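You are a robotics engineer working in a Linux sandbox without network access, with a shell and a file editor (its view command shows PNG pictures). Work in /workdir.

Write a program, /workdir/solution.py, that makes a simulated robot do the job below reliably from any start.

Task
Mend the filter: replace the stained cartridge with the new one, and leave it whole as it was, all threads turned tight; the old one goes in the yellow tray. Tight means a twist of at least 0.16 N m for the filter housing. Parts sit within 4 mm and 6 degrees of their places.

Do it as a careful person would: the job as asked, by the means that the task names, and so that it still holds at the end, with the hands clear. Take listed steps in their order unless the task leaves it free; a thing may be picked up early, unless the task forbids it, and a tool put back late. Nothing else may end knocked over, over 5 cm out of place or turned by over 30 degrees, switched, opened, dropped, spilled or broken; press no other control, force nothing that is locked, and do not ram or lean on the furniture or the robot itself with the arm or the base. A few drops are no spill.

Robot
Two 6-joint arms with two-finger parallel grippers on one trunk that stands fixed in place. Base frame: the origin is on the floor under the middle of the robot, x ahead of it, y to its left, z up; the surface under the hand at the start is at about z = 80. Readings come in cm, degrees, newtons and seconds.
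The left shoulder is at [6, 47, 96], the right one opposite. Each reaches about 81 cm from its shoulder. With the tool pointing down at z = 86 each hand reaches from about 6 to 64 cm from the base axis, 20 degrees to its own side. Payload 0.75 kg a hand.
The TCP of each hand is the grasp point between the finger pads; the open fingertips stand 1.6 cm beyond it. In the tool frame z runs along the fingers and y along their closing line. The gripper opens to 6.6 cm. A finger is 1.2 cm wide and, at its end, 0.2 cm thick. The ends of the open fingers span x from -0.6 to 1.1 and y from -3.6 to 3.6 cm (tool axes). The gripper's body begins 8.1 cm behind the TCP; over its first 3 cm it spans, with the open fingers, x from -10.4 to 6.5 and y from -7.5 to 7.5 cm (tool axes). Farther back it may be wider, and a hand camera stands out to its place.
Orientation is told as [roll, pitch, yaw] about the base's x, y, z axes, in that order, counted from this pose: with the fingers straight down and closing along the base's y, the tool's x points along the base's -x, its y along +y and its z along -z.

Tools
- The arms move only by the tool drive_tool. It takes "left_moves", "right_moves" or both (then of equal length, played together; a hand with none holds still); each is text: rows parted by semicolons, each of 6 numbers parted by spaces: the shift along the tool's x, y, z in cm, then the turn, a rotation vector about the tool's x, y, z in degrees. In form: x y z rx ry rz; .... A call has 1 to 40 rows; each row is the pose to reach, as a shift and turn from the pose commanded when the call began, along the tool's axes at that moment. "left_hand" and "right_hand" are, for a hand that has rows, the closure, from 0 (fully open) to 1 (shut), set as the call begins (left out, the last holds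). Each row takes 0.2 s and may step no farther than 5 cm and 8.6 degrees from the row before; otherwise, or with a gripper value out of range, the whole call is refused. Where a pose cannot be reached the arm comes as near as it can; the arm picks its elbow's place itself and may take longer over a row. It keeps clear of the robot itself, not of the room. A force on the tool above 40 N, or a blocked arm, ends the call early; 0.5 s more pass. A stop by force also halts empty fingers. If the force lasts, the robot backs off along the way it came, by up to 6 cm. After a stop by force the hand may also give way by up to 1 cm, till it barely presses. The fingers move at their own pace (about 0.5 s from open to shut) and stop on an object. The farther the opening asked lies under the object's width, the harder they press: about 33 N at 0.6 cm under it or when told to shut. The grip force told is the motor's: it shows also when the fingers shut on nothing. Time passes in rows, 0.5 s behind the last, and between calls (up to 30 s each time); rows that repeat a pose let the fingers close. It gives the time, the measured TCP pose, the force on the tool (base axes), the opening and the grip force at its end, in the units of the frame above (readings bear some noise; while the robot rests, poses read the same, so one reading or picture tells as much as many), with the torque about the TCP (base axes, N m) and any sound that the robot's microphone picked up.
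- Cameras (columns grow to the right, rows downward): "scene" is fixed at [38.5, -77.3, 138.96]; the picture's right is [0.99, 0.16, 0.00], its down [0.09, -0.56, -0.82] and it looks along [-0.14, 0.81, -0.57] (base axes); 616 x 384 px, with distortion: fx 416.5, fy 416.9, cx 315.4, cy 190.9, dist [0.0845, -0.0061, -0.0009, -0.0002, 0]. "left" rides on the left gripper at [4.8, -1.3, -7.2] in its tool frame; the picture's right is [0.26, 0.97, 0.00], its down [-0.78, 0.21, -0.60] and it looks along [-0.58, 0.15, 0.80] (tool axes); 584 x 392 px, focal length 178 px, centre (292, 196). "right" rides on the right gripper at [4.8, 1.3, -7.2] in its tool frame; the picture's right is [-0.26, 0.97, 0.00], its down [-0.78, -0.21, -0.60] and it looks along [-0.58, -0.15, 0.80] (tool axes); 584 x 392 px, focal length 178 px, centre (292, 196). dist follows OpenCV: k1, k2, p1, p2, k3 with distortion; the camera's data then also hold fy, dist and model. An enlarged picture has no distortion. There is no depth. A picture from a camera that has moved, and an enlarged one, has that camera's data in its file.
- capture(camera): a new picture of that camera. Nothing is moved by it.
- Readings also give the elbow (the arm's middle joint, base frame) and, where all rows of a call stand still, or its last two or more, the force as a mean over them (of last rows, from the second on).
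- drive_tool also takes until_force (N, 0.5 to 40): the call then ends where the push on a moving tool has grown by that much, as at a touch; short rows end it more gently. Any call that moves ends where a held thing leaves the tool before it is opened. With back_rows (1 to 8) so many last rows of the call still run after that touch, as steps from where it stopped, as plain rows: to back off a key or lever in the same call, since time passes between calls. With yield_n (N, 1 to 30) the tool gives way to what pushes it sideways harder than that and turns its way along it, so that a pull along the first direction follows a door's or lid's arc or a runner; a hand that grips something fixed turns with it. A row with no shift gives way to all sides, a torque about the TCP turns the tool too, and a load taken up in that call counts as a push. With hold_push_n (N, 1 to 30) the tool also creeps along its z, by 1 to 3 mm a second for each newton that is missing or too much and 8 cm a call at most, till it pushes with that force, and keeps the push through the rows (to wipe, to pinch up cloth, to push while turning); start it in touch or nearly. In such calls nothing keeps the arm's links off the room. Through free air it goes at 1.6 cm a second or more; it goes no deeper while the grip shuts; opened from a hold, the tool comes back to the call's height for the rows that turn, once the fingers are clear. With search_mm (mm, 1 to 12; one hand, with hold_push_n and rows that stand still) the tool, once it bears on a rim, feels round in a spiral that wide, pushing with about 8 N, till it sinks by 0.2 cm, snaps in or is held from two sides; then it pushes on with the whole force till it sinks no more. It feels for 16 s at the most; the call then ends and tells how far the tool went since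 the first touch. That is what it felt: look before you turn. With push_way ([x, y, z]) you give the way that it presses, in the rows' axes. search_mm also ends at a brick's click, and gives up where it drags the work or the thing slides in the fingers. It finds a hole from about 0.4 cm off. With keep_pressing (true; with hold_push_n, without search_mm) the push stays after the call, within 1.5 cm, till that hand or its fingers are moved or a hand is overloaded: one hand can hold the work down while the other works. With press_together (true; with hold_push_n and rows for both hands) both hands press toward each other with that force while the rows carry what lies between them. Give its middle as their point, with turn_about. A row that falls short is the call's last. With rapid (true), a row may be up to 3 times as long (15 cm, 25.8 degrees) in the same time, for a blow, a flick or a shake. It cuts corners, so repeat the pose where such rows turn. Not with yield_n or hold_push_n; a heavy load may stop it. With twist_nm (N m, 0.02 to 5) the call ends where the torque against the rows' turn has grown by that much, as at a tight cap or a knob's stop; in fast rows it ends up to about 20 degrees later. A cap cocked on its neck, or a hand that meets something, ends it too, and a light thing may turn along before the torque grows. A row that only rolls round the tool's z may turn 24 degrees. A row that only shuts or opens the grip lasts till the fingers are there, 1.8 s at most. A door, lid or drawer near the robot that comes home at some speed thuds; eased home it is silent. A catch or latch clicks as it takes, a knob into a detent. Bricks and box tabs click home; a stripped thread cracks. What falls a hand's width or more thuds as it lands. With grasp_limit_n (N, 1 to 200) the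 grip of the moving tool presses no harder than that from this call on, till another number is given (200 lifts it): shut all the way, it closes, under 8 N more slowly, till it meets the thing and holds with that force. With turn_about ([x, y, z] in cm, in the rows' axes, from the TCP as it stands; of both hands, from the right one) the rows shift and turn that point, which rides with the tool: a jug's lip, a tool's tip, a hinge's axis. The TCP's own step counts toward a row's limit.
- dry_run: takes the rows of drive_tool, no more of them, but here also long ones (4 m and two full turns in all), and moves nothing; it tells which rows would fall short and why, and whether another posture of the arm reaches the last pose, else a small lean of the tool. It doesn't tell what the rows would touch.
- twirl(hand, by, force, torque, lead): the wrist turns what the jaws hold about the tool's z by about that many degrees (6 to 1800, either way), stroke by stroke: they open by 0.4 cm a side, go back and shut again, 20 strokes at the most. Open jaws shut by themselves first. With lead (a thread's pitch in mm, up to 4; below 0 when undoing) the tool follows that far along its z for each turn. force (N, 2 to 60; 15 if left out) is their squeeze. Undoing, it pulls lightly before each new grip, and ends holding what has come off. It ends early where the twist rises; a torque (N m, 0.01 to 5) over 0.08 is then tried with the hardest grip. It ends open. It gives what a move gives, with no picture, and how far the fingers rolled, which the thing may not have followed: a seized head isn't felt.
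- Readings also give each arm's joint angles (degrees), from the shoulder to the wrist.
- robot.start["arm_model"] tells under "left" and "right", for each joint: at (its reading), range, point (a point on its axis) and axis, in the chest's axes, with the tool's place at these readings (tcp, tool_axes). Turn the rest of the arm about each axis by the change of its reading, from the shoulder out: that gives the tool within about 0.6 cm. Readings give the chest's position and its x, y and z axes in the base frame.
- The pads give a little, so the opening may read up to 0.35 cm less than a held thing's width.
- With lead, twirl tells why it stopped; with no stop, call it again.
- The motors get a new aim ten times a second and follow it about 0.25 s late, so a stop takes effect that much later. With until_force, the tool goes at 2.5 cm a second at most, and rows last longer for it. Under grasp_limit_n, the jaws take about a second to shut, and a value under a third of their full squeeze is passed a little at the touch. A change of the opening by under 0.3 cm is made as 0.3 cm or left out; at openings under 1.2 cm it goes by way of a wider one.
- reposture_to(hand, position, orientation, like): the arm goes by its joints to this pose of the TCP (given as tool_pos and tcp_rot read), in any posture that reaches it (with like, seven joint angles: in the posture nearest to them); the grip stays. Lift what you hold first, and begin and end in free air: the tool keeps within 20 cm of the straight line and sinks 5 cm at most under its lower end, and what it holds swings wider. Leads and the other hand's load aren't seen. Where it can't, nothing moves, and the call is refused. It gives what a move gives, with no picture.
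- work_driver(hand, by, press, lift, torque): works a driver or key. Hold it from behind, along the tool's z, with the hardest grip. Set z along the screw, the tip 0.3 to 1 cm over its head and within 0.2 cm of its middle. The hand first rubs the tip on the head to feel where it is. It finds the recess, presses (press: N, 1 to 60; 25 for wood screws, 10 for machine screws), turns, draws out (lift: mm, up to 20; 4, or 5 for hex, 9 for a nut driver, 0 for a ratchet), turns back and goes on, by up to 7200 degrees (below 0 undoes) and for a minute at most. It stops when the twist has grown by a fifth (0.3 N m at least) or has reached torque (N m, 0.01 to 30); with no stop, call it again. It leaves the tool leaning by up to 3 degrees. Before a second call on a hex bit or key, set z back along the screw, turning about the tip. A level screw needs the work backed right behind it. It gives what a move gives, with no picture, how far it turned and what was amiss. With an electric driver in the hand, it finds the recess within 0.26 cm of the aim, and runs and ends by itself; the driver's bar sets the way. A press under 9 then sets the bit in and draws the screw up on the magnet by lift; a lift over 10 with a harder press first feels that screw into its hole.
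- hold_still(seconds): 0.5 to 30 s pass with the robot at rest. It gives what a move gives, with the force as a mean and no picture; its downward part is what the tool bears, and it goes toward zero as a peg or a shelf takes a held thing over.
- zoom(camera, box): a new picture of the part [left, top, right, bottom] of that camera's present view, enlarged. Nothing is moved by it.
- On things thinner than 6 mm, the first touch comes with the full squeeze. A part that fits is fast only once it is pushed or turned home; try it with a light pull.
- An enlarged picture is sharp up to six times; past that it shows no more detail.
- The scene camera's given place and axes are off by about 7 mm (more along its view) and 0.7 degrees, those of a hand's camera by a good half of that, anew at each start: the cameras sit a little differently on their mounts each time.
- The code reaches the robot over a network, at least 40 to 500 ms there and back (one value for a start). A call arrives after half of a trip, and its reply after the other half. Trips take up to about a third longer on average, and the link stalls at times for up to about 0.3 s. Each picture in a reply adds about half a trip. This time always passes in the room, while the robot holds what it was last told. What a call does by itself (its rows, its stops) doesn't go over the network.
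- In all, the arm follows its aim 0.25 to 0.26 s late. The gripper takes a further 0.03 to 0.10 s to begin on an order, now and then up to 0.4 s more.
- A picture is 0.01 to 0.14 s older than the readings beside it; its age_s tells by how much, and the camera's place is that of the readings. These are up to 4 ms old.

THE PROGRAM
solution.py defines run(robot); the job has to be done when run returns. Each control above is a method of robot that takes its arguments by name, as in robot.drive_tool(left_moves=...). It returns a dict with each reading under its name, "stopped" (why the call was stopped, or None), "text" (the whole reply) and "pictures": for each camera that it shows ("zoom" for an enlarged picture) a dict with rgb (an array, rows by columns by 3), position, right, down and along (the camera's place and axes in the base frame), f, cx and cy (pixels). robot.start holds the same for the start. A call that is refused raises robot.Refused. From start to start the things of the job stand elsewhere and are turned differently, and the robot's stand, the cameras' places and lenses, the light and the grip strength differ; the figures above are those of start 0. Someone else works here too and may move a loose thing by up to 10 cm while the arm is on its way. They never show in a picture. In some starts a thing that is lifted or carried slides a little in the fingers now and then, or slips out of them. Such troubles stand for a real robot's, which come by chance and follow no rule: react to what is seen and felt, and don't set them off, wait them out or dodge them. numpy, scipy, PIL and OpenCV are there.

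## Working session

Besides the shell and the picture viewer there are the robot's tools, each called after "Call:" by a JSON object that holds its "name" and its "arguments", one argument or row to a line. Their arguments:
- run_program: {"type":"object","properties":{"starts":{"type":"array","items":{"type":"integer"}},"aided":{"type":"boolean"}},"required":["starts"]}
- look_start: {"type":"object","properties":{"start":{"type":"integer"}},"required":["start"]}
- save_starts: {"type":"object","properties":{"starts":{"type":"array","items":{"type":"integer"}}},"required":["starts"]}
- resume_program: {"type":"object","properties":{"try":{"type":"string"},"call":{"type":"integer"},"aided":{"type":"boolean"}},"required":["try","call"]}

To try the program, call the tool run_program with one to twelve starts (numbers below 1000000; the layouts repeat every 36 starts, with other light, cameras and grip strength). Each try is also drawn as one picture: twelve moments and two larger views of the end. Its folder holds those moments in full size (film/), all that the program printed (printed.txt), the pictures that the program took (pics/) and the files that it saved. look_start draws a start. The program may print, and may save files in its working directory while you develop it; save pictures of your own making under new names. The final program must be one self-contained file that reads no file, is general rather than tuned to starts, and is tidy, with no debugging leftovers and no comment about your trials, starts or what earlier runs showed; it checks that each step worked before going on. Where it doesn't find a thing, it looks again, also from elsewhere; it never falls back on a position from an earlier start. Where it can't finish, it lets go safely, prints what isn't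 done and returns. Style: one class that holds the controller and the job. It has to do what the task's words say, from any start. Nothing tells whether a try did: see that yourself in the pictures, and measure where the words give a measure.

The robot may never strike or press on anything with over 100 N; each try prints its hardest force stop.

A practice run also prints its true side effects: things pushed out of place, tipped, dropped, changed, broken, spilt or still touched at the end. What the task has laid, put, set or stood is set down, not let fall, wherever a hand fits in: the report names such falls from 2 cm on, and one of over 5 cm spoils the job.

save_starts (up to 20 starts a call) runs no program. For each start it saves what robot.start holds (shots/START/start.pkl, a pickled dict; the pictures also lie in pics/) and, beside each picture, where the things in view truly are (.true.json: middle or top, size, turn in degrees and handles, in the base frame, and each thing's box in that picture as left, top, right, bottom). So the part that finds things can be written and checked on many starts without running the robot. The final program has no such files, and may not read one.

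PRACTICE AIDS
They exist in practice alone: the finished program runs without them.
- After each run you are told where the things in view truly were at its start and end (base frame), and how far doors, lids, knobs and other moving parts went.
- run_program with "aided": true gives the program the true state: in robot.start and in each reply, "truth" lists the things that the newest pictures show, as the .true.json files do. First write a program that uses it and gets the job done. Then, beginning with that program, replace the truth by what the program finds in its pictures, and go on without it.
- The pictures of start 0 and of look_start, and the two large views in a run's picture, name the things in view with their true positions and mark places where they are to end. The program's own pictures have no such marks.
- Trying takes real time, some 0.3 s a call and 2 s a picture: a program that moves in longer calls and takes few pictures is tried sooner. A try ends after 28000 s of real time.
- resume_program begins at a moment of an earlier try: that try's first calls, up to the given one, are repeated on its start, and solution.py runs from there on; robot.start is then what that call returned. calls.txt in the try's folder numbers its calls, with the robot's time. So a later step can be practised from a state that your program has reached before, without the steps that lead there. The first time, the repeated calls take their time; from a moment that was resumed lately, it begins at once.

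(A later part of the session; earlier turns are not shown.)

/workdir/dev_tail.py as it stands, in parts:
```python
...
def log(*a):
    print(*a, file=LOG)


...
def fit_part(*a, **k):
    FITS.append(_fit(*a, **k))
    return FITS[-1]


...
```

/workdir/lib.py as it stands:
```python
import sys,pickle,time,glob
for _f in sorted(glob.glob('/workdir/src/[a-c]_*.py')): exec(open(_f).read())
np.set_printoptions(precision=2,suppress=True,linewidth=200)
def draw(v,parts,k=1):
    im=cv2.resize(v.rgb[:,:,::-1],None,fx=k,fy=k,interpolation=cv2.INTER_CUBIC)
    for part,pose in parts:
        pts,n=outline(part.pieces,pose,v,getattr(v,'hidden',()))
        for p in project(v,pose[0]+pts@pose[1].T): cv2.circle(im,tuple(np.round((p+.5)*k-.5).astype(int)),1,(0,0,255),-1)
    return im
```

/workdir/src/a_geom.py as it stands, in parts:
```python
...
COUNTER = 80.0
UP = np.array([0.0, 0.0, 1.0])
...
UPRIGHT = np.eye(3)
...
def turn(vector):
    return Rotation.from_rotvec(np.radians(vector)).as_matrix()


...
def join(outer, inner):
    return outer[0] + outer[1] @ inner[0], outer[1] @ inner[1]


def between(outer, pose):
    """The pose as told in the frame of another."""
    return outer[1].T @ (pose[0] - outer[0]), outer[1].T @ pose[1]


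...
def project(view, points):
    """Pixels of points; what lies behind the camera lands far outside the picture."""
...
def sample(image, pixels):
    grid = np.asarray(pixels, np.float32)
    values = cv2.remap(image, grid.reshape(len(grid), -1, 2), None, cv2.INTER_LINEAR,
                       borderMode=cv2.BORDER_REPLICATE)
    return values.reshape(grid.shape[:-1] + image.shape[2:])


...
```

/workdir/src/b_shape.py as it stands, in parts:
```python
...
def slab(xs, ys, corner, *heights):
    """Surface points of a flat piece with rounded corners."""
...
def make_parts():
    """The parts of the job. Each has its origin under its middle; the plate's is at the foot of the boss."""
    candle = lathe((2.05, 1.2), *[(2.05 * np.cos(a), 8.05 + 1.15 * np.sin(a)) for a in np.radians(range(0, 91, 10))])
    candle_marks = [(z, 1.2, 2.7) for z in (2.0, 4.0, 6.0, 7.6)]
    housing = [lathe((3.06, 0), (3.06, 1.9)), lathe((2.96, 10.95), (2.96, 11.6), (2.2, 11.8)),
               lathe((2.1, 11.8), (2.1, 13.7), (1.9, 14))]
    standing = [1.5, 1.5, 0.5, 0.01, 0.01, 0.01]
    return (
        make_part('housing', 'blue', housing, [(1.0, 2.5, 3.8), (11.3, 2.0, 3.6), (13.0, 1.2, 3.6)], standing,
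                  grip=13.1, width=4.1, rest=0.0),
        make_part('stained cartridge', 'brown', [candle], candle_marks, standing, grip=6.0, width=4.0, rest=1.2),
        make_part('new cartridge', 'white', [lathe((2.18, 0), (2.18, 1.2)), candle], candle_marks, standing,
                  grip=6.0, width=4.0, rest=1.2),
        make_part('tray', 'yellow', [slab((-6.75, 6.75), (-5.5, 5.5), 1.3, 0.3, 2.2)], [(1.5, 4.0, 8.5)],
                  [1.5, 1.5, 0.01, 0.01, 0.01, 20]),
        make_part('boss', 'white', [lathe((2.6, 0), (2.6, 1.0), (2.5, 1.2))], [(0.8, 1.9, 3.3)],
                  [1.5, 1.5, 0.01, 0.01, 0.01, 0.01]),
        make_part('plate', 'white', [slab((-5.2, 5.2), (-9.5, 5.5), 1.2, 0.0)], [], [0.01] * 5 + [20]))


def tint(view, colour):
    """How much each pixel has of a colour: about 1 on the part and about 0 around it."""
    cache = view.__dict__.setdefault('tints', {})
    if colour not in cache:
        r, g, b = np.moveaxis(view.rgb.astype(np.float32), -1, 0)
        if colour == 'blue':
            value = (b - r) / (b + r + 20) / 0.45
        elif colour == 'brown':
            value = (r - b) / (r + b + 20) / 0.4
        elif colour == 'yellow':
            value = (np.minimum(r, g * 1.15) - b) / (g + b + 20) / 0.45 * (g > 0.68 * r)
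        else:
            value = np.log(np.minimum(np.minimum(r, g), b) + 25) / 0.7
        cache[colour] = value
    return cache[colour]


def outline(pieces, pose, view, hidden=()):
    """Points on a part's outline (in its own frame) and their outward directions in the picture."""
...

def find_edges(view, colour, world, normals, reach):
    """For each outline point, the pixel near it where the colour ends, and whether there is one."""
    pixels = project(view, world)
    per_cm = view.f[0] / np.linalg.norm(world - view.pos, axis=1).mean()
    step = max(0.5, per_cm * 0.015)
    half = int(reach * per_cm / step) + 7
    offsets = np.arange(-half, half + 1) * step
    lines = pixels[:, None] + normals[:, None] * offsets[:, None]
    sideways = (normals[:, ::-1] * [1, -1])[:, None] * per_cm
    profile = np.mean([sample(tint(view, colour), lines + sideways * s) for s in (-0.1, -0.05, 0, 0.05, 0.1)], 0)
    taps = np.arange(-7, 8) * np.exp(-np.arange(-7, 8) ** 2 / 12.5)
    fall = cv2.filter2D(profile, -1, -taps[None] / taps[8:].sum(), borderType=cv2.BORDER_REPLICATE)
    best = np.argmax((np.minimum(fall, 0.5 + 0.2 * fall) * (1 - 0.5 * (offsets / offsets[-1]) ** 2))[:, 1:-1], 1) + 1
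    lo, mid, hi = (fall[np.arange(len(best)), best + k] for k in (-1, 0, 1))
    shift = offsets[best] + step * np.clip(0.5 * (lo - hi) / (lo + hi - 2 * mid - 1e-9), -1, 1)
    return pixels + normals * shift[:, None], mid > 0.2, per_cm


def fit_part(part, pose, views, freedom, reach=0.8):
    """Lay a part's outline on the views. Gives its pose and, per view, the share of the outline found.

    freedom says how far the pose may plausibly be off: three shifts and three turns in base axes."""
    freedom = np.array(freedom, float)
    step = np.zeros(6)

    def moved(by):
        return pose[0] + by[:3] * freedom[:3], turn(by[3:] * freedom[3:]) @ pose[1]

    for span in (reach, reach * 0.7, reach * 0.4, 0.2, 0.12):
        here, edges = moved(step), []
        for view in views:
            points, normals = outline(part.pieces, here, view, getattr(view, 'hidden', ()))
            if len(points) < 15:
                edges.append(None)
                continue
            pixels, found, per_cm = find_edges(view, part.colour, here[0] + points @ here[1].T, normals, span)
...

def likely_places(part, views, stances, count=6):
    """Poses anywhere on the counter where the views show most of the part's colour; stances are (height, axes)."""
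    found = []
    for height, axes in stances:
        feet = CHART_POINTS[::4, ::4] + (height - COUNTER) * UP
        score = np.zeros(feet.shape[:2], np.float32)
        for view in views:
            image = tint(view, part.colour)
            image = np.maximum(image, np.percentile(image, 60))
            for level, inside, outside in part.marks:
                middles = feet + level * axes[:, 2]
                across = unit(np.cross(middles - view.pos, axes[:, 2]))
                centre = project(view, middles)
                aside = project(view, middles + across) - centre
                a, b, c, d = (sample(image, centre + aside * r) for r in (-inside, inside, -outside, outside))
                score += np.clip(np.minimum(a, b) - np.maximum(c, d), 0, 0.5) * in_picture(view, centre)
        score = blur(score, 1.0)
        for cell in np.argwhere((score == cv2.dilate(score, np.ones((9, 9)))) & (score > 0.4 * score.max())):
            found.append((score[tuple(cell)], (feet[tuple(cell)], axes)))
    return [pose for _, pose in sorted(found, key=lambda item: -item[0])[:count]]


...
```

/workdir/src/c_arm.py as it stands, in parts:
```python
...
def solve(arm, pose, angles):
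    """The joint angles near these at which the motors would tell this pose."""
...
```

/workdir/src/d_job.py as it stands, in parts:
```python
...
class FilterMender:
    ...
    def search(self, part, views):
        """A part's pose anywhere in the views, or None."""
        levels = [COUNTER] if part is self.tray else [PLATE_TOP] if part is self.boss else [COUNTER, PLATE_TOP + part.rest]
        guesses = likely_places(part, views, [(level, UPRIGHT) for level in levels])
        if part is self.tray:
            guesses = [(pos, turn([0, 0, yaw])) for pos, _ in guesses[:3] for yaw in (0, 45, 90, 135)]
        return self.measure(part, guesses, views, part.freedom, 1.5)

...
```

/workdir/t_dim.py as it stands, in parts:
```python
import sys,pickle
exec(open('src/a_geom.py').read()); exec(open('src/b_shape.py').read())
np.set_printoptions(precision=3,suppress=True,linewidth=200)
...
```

View /tmp/s.png

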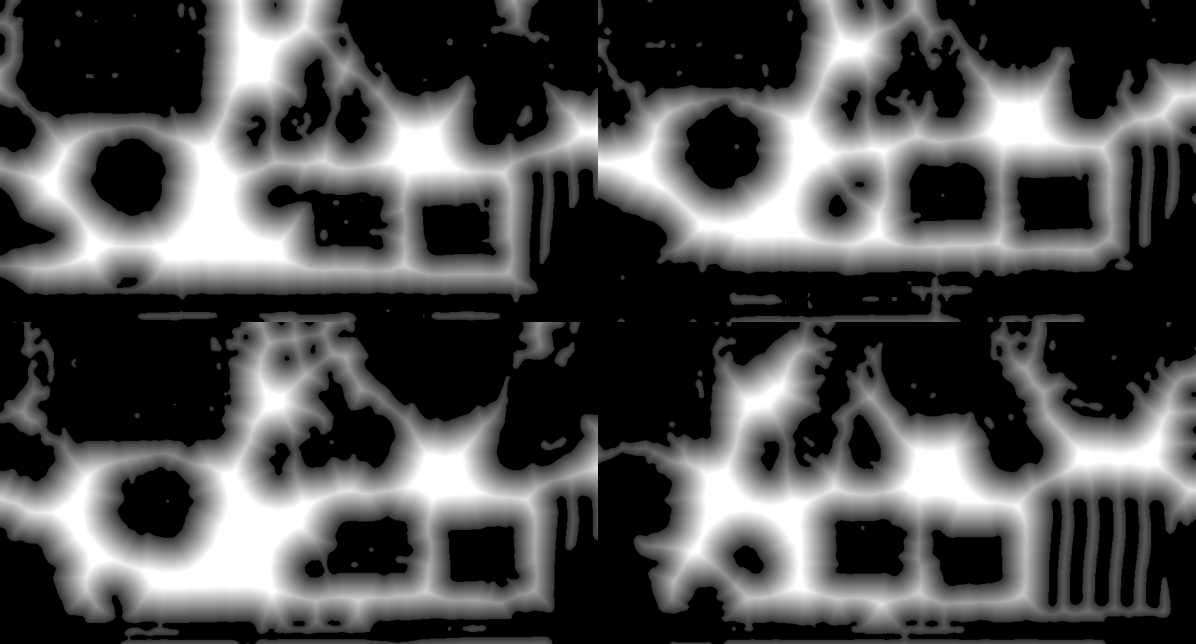

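```bash
cd /workdir && cat >> lib.py <<'E'
def load(run,n):
    name,guesses,vs,freedom,reach,pose=pickle.load(open(f'/workdir/runs/{run}/m{n}.pkl','rb'))
    views=[SimpleNamespace(**{**v,'rgb':cv2.imdecode(v['rgb'],1)}) for v in vs]
    part=next(p for p in make_parts() if p.name==name)
    return part,guesses,views,freedom,reach,pose
def tile(ims,h=330):
    return np.hstack([cv2.resize(i if i.ndim==3 else cv2.cvtColor(i,cv2.COLOR_GRAY2BGR),(int(i.shape[1]*h/i.shape[0]),h),interpolation=cv2.INTER_AREA) for i in ims])
def stack(rows,out='/tmp/s.png'):
    w=max(r.shape[1] for r in rows); cv2.imwrite(out,np.vstack([np.pad(r,((0,0),(0,w-r.shape[1]),(0,0))) for r in rows]))
E
cat > t_m.py <<'E'
exec(open('/workdir/lib.py').read())
rows=[]
for a in sys.argv[1:]:
    run,n=a.split(':'); part,guesses,views,freedom,reach,pose=load(run,n)
    fits=[fit_part(part,g,views,freedom,reach) for g in guesses]; p,sh=max(fits,key=lambda f:sum(f[1]))
    print(a,part.name,p[0],np.degrees(p[1][:2,2]),np.round(sh,2))
    rows.append(tile([draw(v,[(part,p)]) for v in views[:3]]+[np.clip(tint(v,part.colour)*128+64,0,255).astype(np.uint8) for v in views[:2]],260))
stack(rows)
E
python3 t_m.py 020_start18:16 020_start18:19 020_start18:17
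```

```text
020_start18:16 stained cartridge [ 35.25 -32.11  95.32] [-5.68 -5.11] [0.49 0.55 0.7 ]
020_start18:19 stained cartridge [ 34.9  -32.32  81.35] [3.12 3.  ] [0.26 0.32 0.85]
020_start18:17 tray [ 34.72 -32.29  79.98] [ 0. -0.] [0.39 0.39 0.39]
```

View /tmp/s.png

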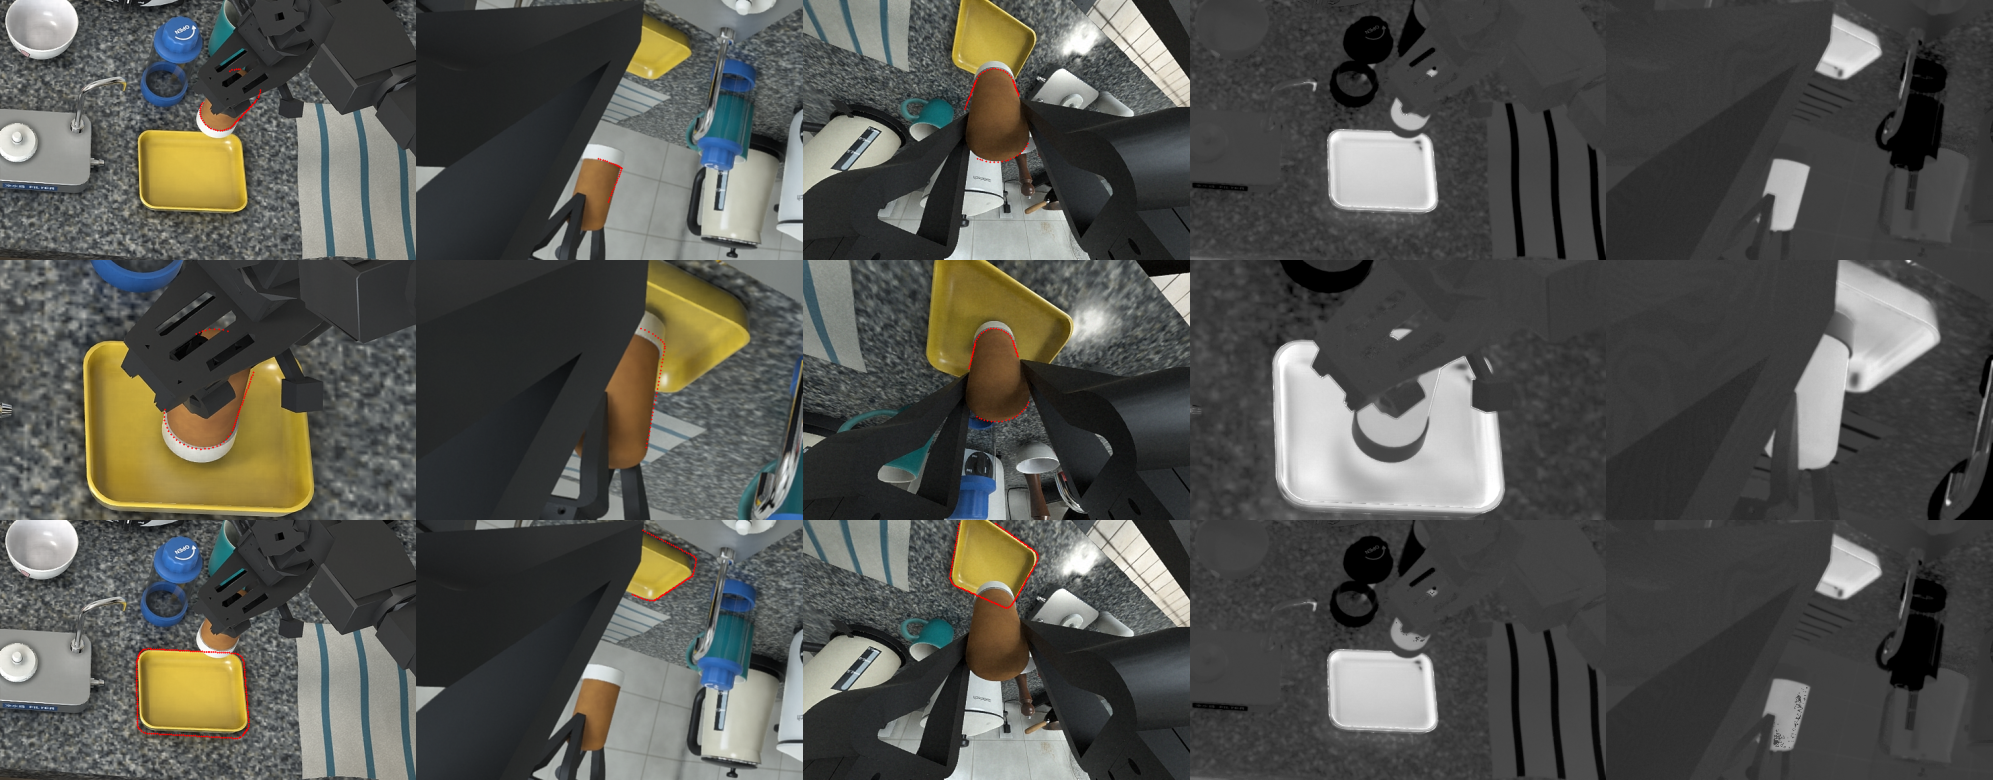

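```bash
cd /workdir && grep -h "!!" runs/*/log.txt | sed 's/[0-9.]\+/N/g' | sort | uniq -c | sort -rn | cut -c1-260 | head -20; grep -h -i "meet\|reach" runs/012_start2/*.txt | head -5 | cut -c1-300
```

```text
      5   !! N left hand out of reach, approached as far as the arm can: row N (row N: the arm would meet the other arm; short by N cm and N degrees)
      2   !! STOP N stopped in row N (left hand): the torque grew by the amount asked; the commanded pose is now the measured one
      2   !! N right hand out of reach, approached as far as the arm can: row N (row N: the arm would meet the other arm; short by N cm and N degrees)
      1   !! STOP N stopped in row N (right hand): the held thing left the tool; the commanded pose is now the measured one
  !! 252 right hand out of reach, approached as far as the arm can: row 11 (row 11: the arm would meet the other arm; short by 0.7 cm and 0.0 degrees)
  !! 259 left hand out of reach, approached as far as the arm can: row 4 (row 4: the arm would meet the other arm; short by 2.3 cm and 0.0 degrees)
  !! 260 left hand out of reach, approached as far as the arm can: row 1 (row 1: the arm would meet the other arm; short by 2.2 cm and 1.0 degrees)
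  !! 263 left hand out of reach, approached as far as the arm can: row 1 (row 1: the arm would meet the other arm; short by 0.4 cm and 0.0 degrees)
  !! 264 left hand out of reach, approached as far as the arm can: row 1 (row 1: the arm would meet the other arm; short by 0.4 cm and 0.0 degrees)
```

```bash
cd /workdir && python3 - <<'E'
s=open('src/b_shape.py').read()
s=s.replace("value = (r - b) / (r + b + 20) / 0.4\n","value = (r - g) / (r + g + 20) / 0.2\n")
s=s.replace("value = (np.minimum(r, g * 1.15) - b) / (g + b + 20) / 0.45 * (g > 0.68 * r)",
 "value = np.minimum((r - b) / (r + b + 20) / 0.45, (2 * g - r - b) / (r + g + 20) / 0.17)")
s=s.replace('''def fit_part(part, pose, views, freedom, reach=0.8):
    """Lay a part's outline on the views. Gives its pose and, per view, the share of the outline found.

    freedom says how far the pose may plausibly be off: three shifts and three turns in base axes."""
    freedom = np.array(freedom, float)
    step = np.zeros(6)

    def moved(by):
        return pose[0] + by[:3] * freedom[:3], turn(by[3:] * freedom[3:]) @ pose[1]
''','''def fit_part(part, pose, views, freedom, reach=0.8, frame=None):
    """Lay a part's outline on the views. Gives its pose and, per view, the share of the outline found.

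    freedom says how far the pose may plausibly be off: three shifts and three turns, in base axes or a frame's."""
    freedom, step, frame = np.array(freedom, float), np.zeros(6), frame or (pose[0], UPRIGHT)

    def moved(by):
        return join(join(frame, (by[:3] * freedom[:3], turn(by[3:] * freedom[3:]))), between(frame, pose))
''')
s=s.replace("[slab((-6.75, 6.75), (-5.5, 5.5), 1.3, 0.3, 2.2)]","[np.r_[slab((-6.0, 6.0), (-4.75, 4.75), 1.0, 0.0), slab((-6.75, 6.75), (-5.5, 5.5), 1.3, 2.2)]]")
open('src/b_shape.py','w').write(s)
E
cat > t_tray.py <<'E'
exec(open('/workdir/lib.py').read())
import re
sets=[]
for run in ('020_start18','020_start0','020_start4','018_start2'):
    for l in open(f'runs/{run}/log.txt'):
        m=re.search(r' m(\d+) tray',l)
        if m: sets.append(load(run,m[1]))
for (a,b,c,d,e,h) in [(6,4.75,6.75,5.5,1.3,2.2),(5.6,4.35,6.75,5.5,1.3,2.2),(6.3,5.05,6.75,5.5,1.3,2.2),(6,4.75,6.65,5.4,1.3,2.2),(6,4.75,6.75,5.5,1.7,2.2),(6,4.75,6.75,5.5,1.3,2.0)]:
    out=[]
    for part,g,views,fr,reach,pose in sets:
        part.pieces=[np.r_[slab((-a,a),(-b,b),e-.3,0.0),slab((-c,c),(-d,d),e,h)]]
        out.append(np.mean(sorted(fit_part(part,pose or g[0],views,fr,.8)[1])[-2:]))
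    print((a,b,c,d,e,h),np.round(out,2),np.mean(out).round(3))
E
python3 t_tray.py; python3 t_m.py 020_start18:16 020_start18:19 020_start18:17
```

```text
(6, 4.75, 6.75, 5.5, 1.3, 2.2) [0.61 0.6  0.6  0.74 0.65 0.62 0.51 0.79 0.74] 0.651
(5.6, 4.35, 6.75, 5.5, 1.3, 2.2) [0.63 0.8  0.76 0.74 0.63 0.64 0.57 0.78 0.72] 0.697
(6.3, 5.05, 6.75, 5.5, 1.3, 2.2) [0.67 0.56 0.6  0.76 0.6  0.68 0.52 0.75 0.62] 0.638
(6, 4.75, 6.65, 5.4, 1.3, 2.2) [0.76 0.57 0.75 0.73 0.63 0.61 0.5  0.58 0.64] 0.641
(6, 4.75, 6.75, 5.5, 1.7, 2.2) [0.67 0.79 0.63 0.82 0.7  0.75 0.59 0.82 0.8 ] 0.729
(6, 4.75, 6.75, 5.5, 1.3, 2.0) [0.64 0.62 0.65 0.79 0.65 0.65 0.57 0.77 0.58] 0.658
020_start18:16 stained cartridge [ 35.29 -32.23  95.36] [-7.33 -1.53] [0.62 0.41 0.74]
020_start18:19 stained cartridge [ 34.87 -32.4   81.39] [3.22 4.67] [0.62 0.32 0.88]
020_start18:17 tray [ 34.73 -32.22  79.99] [ 0. -0.] [0.7  0.49 0.45]
```

View /tmp/s.png

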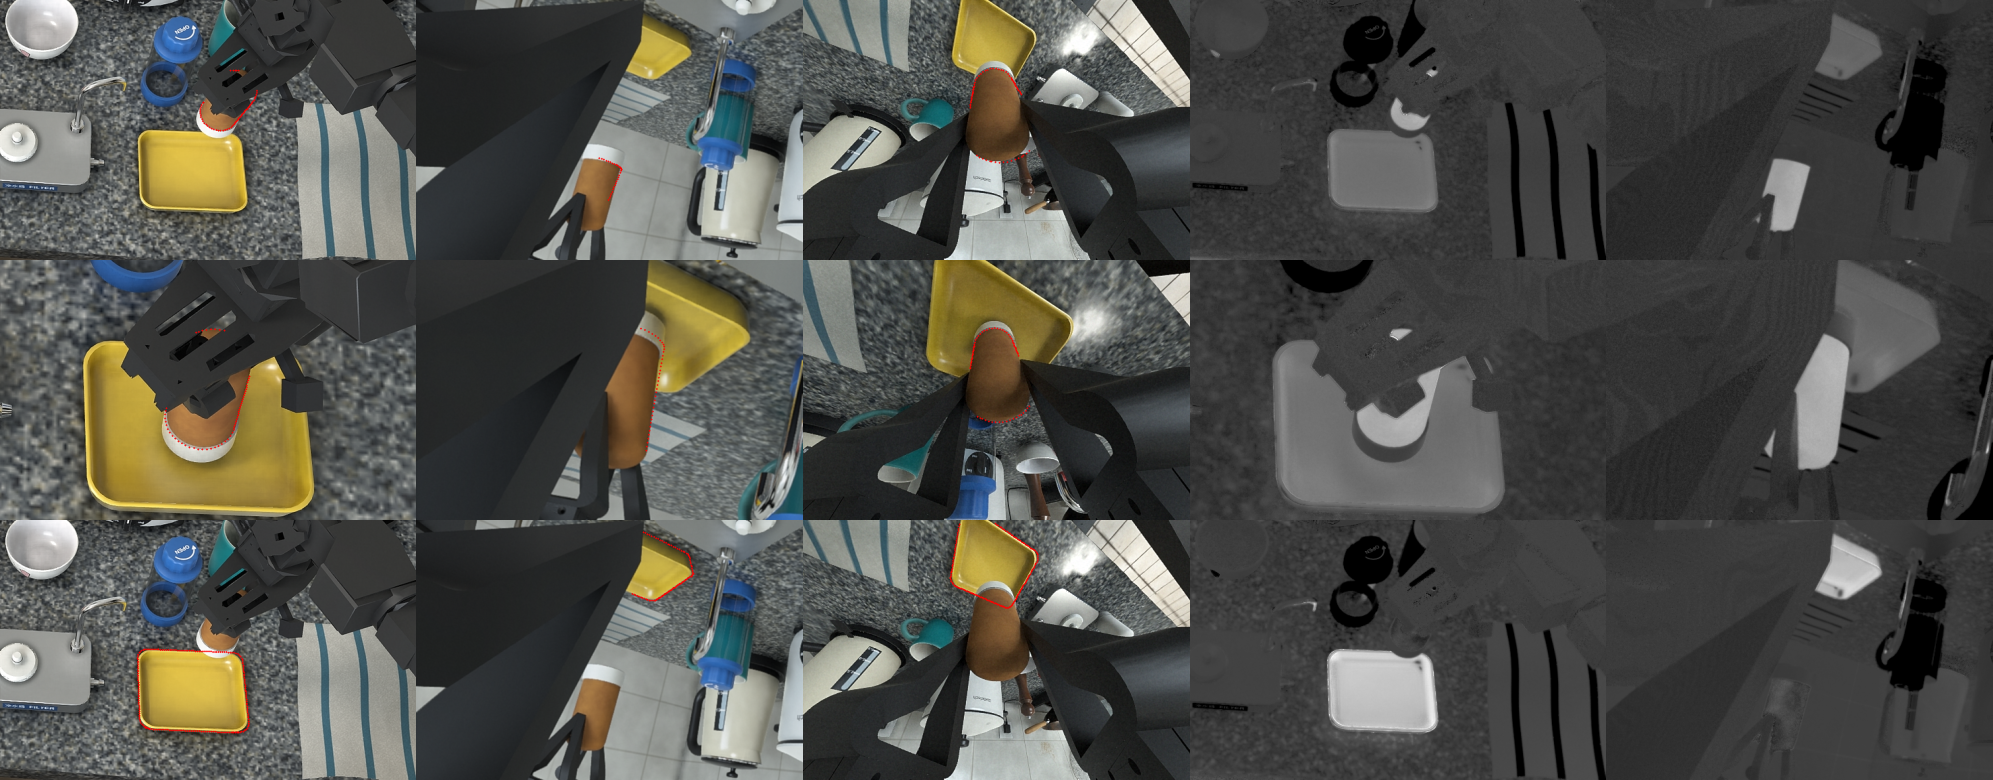

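```bash
cd /workdir && grep -B8 -A8 " m16 " runs/020_start18/log.txt | cut -c1-170; cat > t_m2.py <<'E'
exec(open('/workdir/lib.py').read())
run,n=sys.argv[1].split(':'); part,guesses,views,freedom,reach,pose=load(run,n)
for g in guesses:
    p,sh=fit_part(part,g,views,freedom,reach); print('all',g[0],np.degrees(g[1][:2,2]),'->',p[0],np.degrees(p[1][:2,2]),np.round(sh,2))
for k,v in enumerate(views):
    p,sh=fit_part(part,guesses[0],[v],freedom,reach); print(k,v.pos,p[0],np.degrees(p[1][:2,2]),np.round(sh,2))
stack([tile([draw(v,[(part,guesses[0])],2) for v in views],560)])
E
python3 t_m2.py 020_start18:16
```

```text
[149 t298]   fix r [-0.06  0.05  0.  ] [0.01 0.02 0.05] sp 0.02
[150 t298] m15 stained cartridge OK [35.99 -9.92 84.1 ] ax [-0. -0.] [0.56 0.73 0.86] T [36.4, -10.0] z84.2 yaw-90.0 tilt0
[152 t303]   go r [ 35.97 -10.04  95.99] [81. 10.] n 2 err [0.08 0.01 0.04] 0.27 F [-0.1, 0.5, -0.8]
[154 t306]   go r [ 35.97 -10.04  90.79] [81. 10.] n 2 err [ 0.03 -0.06 -0.06] 0.16 F [-1.4, -0.9, -1.8]
[155 t308]   jaws 1.0 3.95 31.1 moved [0.04 0.05 0.04] F [-0.5, -2.5, 0.2] T [0.01, -0.07, -0.03]
[157 t310]     dr r [ 36.04 -10.05  91.78] err [ 0.   -0.   -0.28] [-0.27  0.24  0.02] F [0.3, -0.2, -1.8] T [0.05, -0.03, 0.02] w 3.95 tw -0.02
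[165 t326]   go r [ 34.88 -32.36 101.98] [42. 10.] n 2 err [ 0.   -0.04  0.08] 0.19 F [0.7, 1.0, -2.0]
[168 t326]   fix r [ 0.09  0.03 -0.  ] [-0.02  0.06  0.08] sp 0.04
[168 t326] m16 stained cartridge OK [ 35.25 -32.11  95.32] ax [-5.68 -5.11] [0.49 0.55 0.7 ] T [35.2, -32.6] z95.1 yaw-128.0 tilt0
[168 t326] m17 tray NONE [ 34.72 -32.29  79.98] ax [ 0. -0.] [0.39 0.39 0.39] T [35.0, -32.5] z80.0 yaw-88.0 tilt0
[170 t326]   fix l [ 0.   -0.    0.03] [-0.01 -0.01  0.06] sp 0.02
[171 t326]   fix r [ 0.03 -0.03 -0.02] [-0.01  0.04 -0.  ] sp 0.03
[171 t326] m18 tray OK [ 34.94 -32.29  79.99] ax [ 0. -0.] [0.5  0.55 0.51] T [35.0, -32.5] z80.0 yaw-88.0 tilt0
[172 t333]   go r [ 35.28 -31.91  88.38] [42.  2.] n 1 err [ 0.03 -0.07  0.05] 0.10 F [-0.9, -1.0, -2.2]
[175 t333]   fix r [-0.01  0.06 -0.01] [ 0.04 -0.06  0.02] sp 0.01
[175 t333] m19 stained cartridge OK [ 34.9  -32.32  81.35] ax [3.12 3.  ] [0.26 0.32 0.85] T [35.3, -32.4] z81.0 yaw-128.0 tilt8
[176 t336]   go r [ 34.95 -32.23  88.76] [42.  7.] n 1 err [-0.   -0.08  0.23] 0.31 F [-2.3, -1.2, -0.9]
all [ 34.97 -32.21  95.42] [-0.01 -0.03] -> [ 35.27 -32.25  95.38] [-6.95 -1.24] [0.62 0.42 0.68]
all [ 34.97 -32.21  94.62] [-0.01 -0.03] -> [ 35.27 -32.25  95.38] [-7.08 -1.28] [0.6  0.42 0.69]
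all [ 34.97 -32.21  93.82] [-0.01 -0.03] -> [ 35.29 -32.23  95.36] [-7.33 -1.53] [0.62 0.41 0.74]
0 [ -6.75 -13.57 171.37] [ 35.   -32.3   95.26] [ 2.71 -1.29] [0.71]
1 [ 21.55  14.7  105.11] [ 34.87 -32.25  95.49] [ 0.2  -0.06] [1.]
2 [ 29.93 -35.28 107.78] [ 35.24 -32.14  94.99] [-3.16 -2.04] [0.94]
```

View /tmp/s.png

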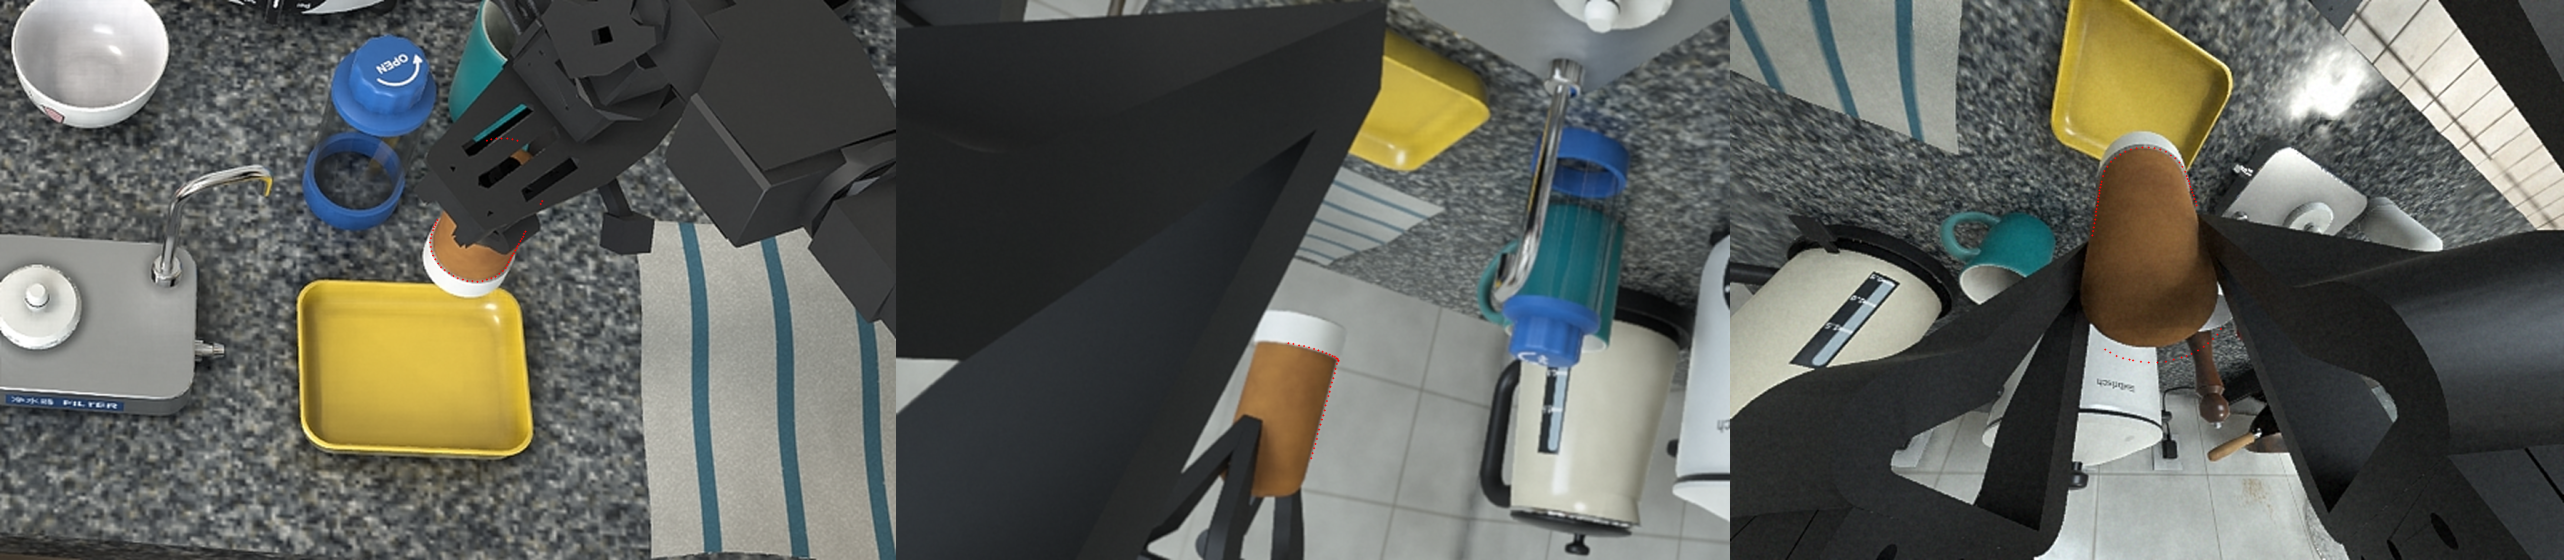

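```bash
cd /workdir && python3 - <<'E'
s=open('src/b_shape.py').read()
s=s.replace("slab((-6.0, 6.0), (-4.75, 4.75), 1.0, 0.0), slab((-6.75, 6.75), (-5.5, 5.5), 1.3, 2.2)","slab((-5.8, 5.8), (-4.55, 4.55), 1.5, 0.0), slab((-6.75, 6.75), (-5.5, 5.5), 1.8, 2.15)")
a=s.index('def find_edges('); b=s.index('def likely_places(')
s=s[:a]+'''def find_edges(view, colour, pixels, normals, per_cm, reach):
    """For each pixel of an outline, how far out from it the colour ends, and whether it does."""
    step = max(0.5, per_cm * 0.015)
    half = int(reach * per_cm / step) + 7
    offsets = np.arange(-half, half + 1) * step
    lines = pixels[:, None] + normals[:, None] * offsets[:, None]
    sideways = (normals[:, ::-1] * [1, -1])[:, None] * per_cm
    profile = np.mean([sample(tint(view, colour), lines + sideways * s) for s in (-0.1, -0.05, 0, 0.05, 0.1)], 0)
    taps = np.arange(-7, 8) * np.exp(-np.arange(-7, 8) ** 2 / 12.5)
    fall = cv2.filter2D(profile, -1, -taps[None] / taps[8:].sum(), borderType=cv2.BORDER_REPLICATE)
    best = np.argmax((np.minimum(fall, 0.5 + 0.2 * fall) * (1 - 0.5 * (offsets / offsets[-1]) ** 2))[:, 1:-1], 1) + 1
    lo, mid, hi = (fall[np.arange(len(best)), best + k] for k in (-1, 0, 1))
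    return offsets[best] + step * np.clip(0.5 * (lo - hi) / (lo + hi - 2 * mid - 1e-9), -1, 1), mid > 0.2


def fit_part(part, pose, views, freedom, reach=0.8, frame=None):
    """Lay a part's outline on the views. Gives its pose and, per view, the share of the outline found.

    freedom says how far the pose may plausibly be off: three shifts and three turns, in base axes or a frame's.
    Each view may also show the outline a little shifted and swollen."""
    freedom, frame = np.array(freedom, float), frame or (pose[0], UPRIGHT)
    state = np.zeros(6 + 3 * len(views))

    def moved(by):
        return join(join(frame, (by[:3] * freedom[:3], turn(by[3:] * freedom[3:]))), between(frame, pose))

    for span in (reach, reach * 0.7, reach * 0.4, 0.2, 0.12):
        poses = [moved(state[:6] + by) for by in np.eye(7, 6, -1) * 0.01]
        rows, totals = [np.zeros((0, len(state) + 2))], np.ones(len(views))
        for k, view in enumerate(views):
            points, normals = outline(part.pieces, poses[0], view, getattr(view, 'hidden', ()))
            if len(points) < 15:
                continue
            pixels = np.array([project(view, pos + points @ rot.T) for pos, rot in poses])
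            depth = (poses[0][0] + poses[0][1] @ points.mean(0) - view.pos) @ view.rot[:, 2]
            per_cm = view.f[0] / max(depth, 3.0)
            doubt = 0.04 + 0.002 * depth if view.pos[2] < COUNTER + 45 else 0.08
            slopes = np.zeros((len(points), len(state)))
            slopes[:, :6] = ((pixels[1:] - pixels[0]) * normals).sum(-1).T / 0.01
            slopes[:, 6 + 3 * k:9 + 3 * k] = np.c_[normals * doubt, np.full(len(points), 0.04)] * per_cm
            expected = pixels[0] + normals * (slopes[:, 6:] @ state[6:])[:, None]
            gaps, found = find_edges(view, part.colour, expected, normals, per_cm, span)
            noise, totals[k] = 0.03 * per_cm + 0.25, len(points)
            rows.append(np.c_[slopes / noise, gaps / noise, np.full(len(points), k)][found])
        rows, step = np.concatenate(rows), np.zeros(len(state))
        slopes, gaps, scale = rows[:, :-2], rows[:, -2], max(1.0, span / 0.15)
        for _ in range(10):
            weighted = slopes.T * 0.15 / (scale ** 2 + (gaps - slopes @ step) ** 2)
            step = np.linalg.solve(weighted @ slopes + np.eye(len(state)), weighted @ gaps - state)
        state += step
    close = np.abs(gaps - slopes @ step) < 2
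    fit_part.state = state
    return moved(state[:6]), np.bincount(rows[close, -1].astype(int), minlength=len(views)) / totals


'''+s[b:]
open('src/b_shape.py','w').write(s)
E
cat > t_all.py <<'E'
exec(open('/workdir/lib.py').read())
import re
for run in sys.argv[1:]:
    print(run); res=[]
    for l in open(f'runs/{run}/log.txt'):
        m=re.search(r' m(\d+) .* T \[(.*), (.*)\] z(\S+) yaw\S+ tilt(\d+)',l)
        if not m: continue
        part,guesses,views,freedom,reach,pose=load(run,m[1])
        if len(guesses)>3 or part.name in('tray','boss'): continue
        frame=None; held=freedom[3]>1
        if held:
            own=min(views,key=lambda v:np.linalg.norm(v.pos-guesses[0][0]-part.grip*UP)); g=guesses[0][0]+part.grip*guesses[0][1][:,2]
            h=np.degrees(np.arctan2(*(g-own.pos)[1::-1])); frame=(g,turn([0,0,h])); freedom=[.4,.2,.6,1,2,.01]
        t=time.time(); best=None
        for g in guesses:
            p,sh=fit_part(part,g,views,freedom,reach,frame)
            if best is None or sum(sh)>sum(best[1]): best=p,sh,fit_part.state
        p,sh,st=best; T=np.array([float(m[i]) for i in (2,3,4)])
        res.append((m[1],part.name[:5],held,p[0]-T,(pose[0]-T) if pose else T*0,np.degrees(p[1][:2,2]),m[5],sh,st[6:].reshape(-1,3)))
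    off=np.median([r[3] for r in res],0); print('offset',off, 'rms new',np.sqrt(np.mean([(r[3]-off)**2 for r in res],0)),'old',np.sqrt(np.mean([(r[4]-off)**2 for r in res],0)),'nuis',np.sqrt(np.mean([r[8]**2 for r in res if len(r[8])==3],0)).ravel())
    for r in res:
        if r[2]: print('  ',r[0],r[1],r[3]-off,r[4]-off,r[5],r[6],r[7])
E
python3 t_all.py 020_start18 020_start0 020_start4 018_start2
```

```text
020_start18
offset [-0.41  0.09 -0.15] rms new [0.06 0.13 0.15] old [0.09 0.14 0.13] nuis [0.38 0.51 0.41 0.43 0.39 0.71 0.31 0.26 0.37]
   12 housi [ 0.01  0.25 -0.12] [ 0.01  0.27 -0.02] [0.04 0.21] 0 [0.9  0.94 0.91]
   13 housi [0.03 0.3  0.  ] [0.01 0.32 0.09] [-0.05  0.22] 0 [0.99 0.36 0.98]
   16 stain [0.19 0.22 0.56] [0.46 0.4  0.36] [0.05 0.07] 0 [0.67 1.   0.71]
   19 stain [-0.02 -0.07  0.48] [ 0.01 -0.01  0.5 ] [3.85 3.49] 8 [0.81 0.47 1.  ]
   22 new c [ 0.02 -0.02 -0.08] [ 0.03 -0.01 -0.04] [-0.3  -0.29] 0 [0.65 0.72 0.48]
   24 new c [-0.05 -0.06  0.12] [-0.06 -0.05  0.16] [0.56 0.61] 1 [0.34 0.91 0.33]
   27 housi [-0.07 -0.1  -0.08] [-0.03 -0.1  -0.1 ] [-0.09  0.57] 1 [0.97 0.81 0.97]
   29 housi [ 0.02  0.01 -0.06] [-0.02  0.04  0.05] [0.09 0.02] 0 [0.78 0.74 0.96]
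020_start0
offset [ 0.1  -0.18  0.05] rms new [0.06 0.04 0.09] old [0.06 0.05 0.14] nuis [0.1  0.47 0.2  0.24 0.48 0.43 0.26 0.13 0.38]
   11 housi [ 0.04 -0.04 -0.04] [ 0.04 -0.04 -0.04] [0.13 0.52] 0 [0.97 0.62 0.97]
   12 housi [ 0.07  0.13 -0.06] [ 0.07  0.14 -0.05] [ 0.12 -0.24] 0 [1.   0.53 0.97]
   15 stain [0.11 0.05 0.45] [0.13 0.05 0.49] [-0.31 -0.51] 0 [1.   0.92 0.68]
   17 stain [0.08 0.08 0.07] [0.05 0.   0.52] [ 0.53 -0.32] 1 [0.9  0.72 0.87]
   20 new c [-0.    0.08  0.04] [-0.    0.09  0.03] [-0.15 -0.61] 1 [0.64 0.75 0.84]
   22 new c [-0.03 -0.04 -0.01] [-0.05 -0.04  0.02] [0.07 0.18] 0 [0.38 0.75 0.79]
   25 housi [-0.06 -0.07 -0.01] [-0.04 -0.07 -0.02] [0.36 0.38] 0 [0.99 0.62 0.92]
   27 housi [-0.02  0.04  0.05] [-0.01  0.07  0.01] [-0.06 -0.26] 0 [0.85 0.79 0.73]
020_start4
offset [ 0.4  -0.4  -0.22] rms new [0.06 0.11 0.08] old [0.07 0.1  0.19] nuis [0.19 1.07 0.62 0.32 0.51 0.91 0.34 0.24 0.43]
   16 housi [ 0.06 -0.06 -0.06] [ 0.09 -0.12  0.07] [-0.19 -0.67] 1 [0.93 0.72 0.85]
   17 housi [ 0.1  -0.16  0.04] [ 0.07 -0.18  0.16] [0.  0.4] 0 [0.96 0.97 0.86]
   20 stain [ 0.21  0.21 -0.16] [ 0.31  0.17 -0.05] [-0.82  0.29] 0 [0.17 0.54 1.  ]
   22 stain [-0.    0.31  0.24] [0.12 0.25 0.74] [ 1.15 -0.64] 3 [0.13 0.59 1.  ]
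   25 new c [-0.04 -0.02 -0.  ] [-0.04 -0.03  0.03] [ 0.33 -0.1 ] 0 [0.53 0.76 0.88]
   27 new c [-0.02 -0.01  0.03] [-0.01  0.04  0.04] [ 0.09 -0.11] 1 [0.14 0.81 0.6 ]
   32 housi [ 0.01  0.06 -0.11] [ 0.01  0.04 -0.07] [ 0.14 -0.22] 0 [0.94 0.83 0.91]
   34 housi [-0.    0.03  0.01] [-0.05  0.04  0.09] [0.03 0.01] 0 [0.84 0.79 0.71]
018_start2
offset [-0.57  0.26  0.01] rms new [0.04 0.04 0.04] old [0.04 0.05 0.05] nuis [0.19 0.18 0.35 0.25 0.24 0.28 0.23 0.29 0.4 ]
   11 housi [ 0.15 -0.17  0.01] [ 0.13 -0.16  0.04] [-0.32  0.42] 1 [0.98 0.91 0.7 ]
   12 housi [ 0.01 -0.01 -0.01] [-0.01 -0.03  0.05] [ 0.53 -0.28] 1 [0.92 0.97 0.46]
   15 stain [-0.    0.03 -0.13] [-0.    0.02 -0.13] [-0.12  0.33] 0 [0.29 0.68 0.61]
   17 stain [0.03 0.08 0.01] [0.05 0.14 0.01] [-0.05 -0.17] 0 [0.24 0.7  0.68]
   20 new c [ 0.01  0.05 -0.  ] [ 0.    0.05 -0.  ] [ 0.02 -0.44] 0 [0.82 0.79 0.97]
   22 new c [0.04 0.02 0.04] [0.06 0.04 0.04] [-0.67  0.18] 1 [0.74 0.7  0.49]
   25 housi [ 0.   -0.04 -0.08] [ 0.02 -0.01 -0.09] [0.49 0.06] 0 [0.84 0.98 0.65]
   27 housi [-0.   -0.04 -0.01] [ 0.01 -0.02 -0.05] [-0.01  0.16] 0 [0.84 0.96 0.79]
```

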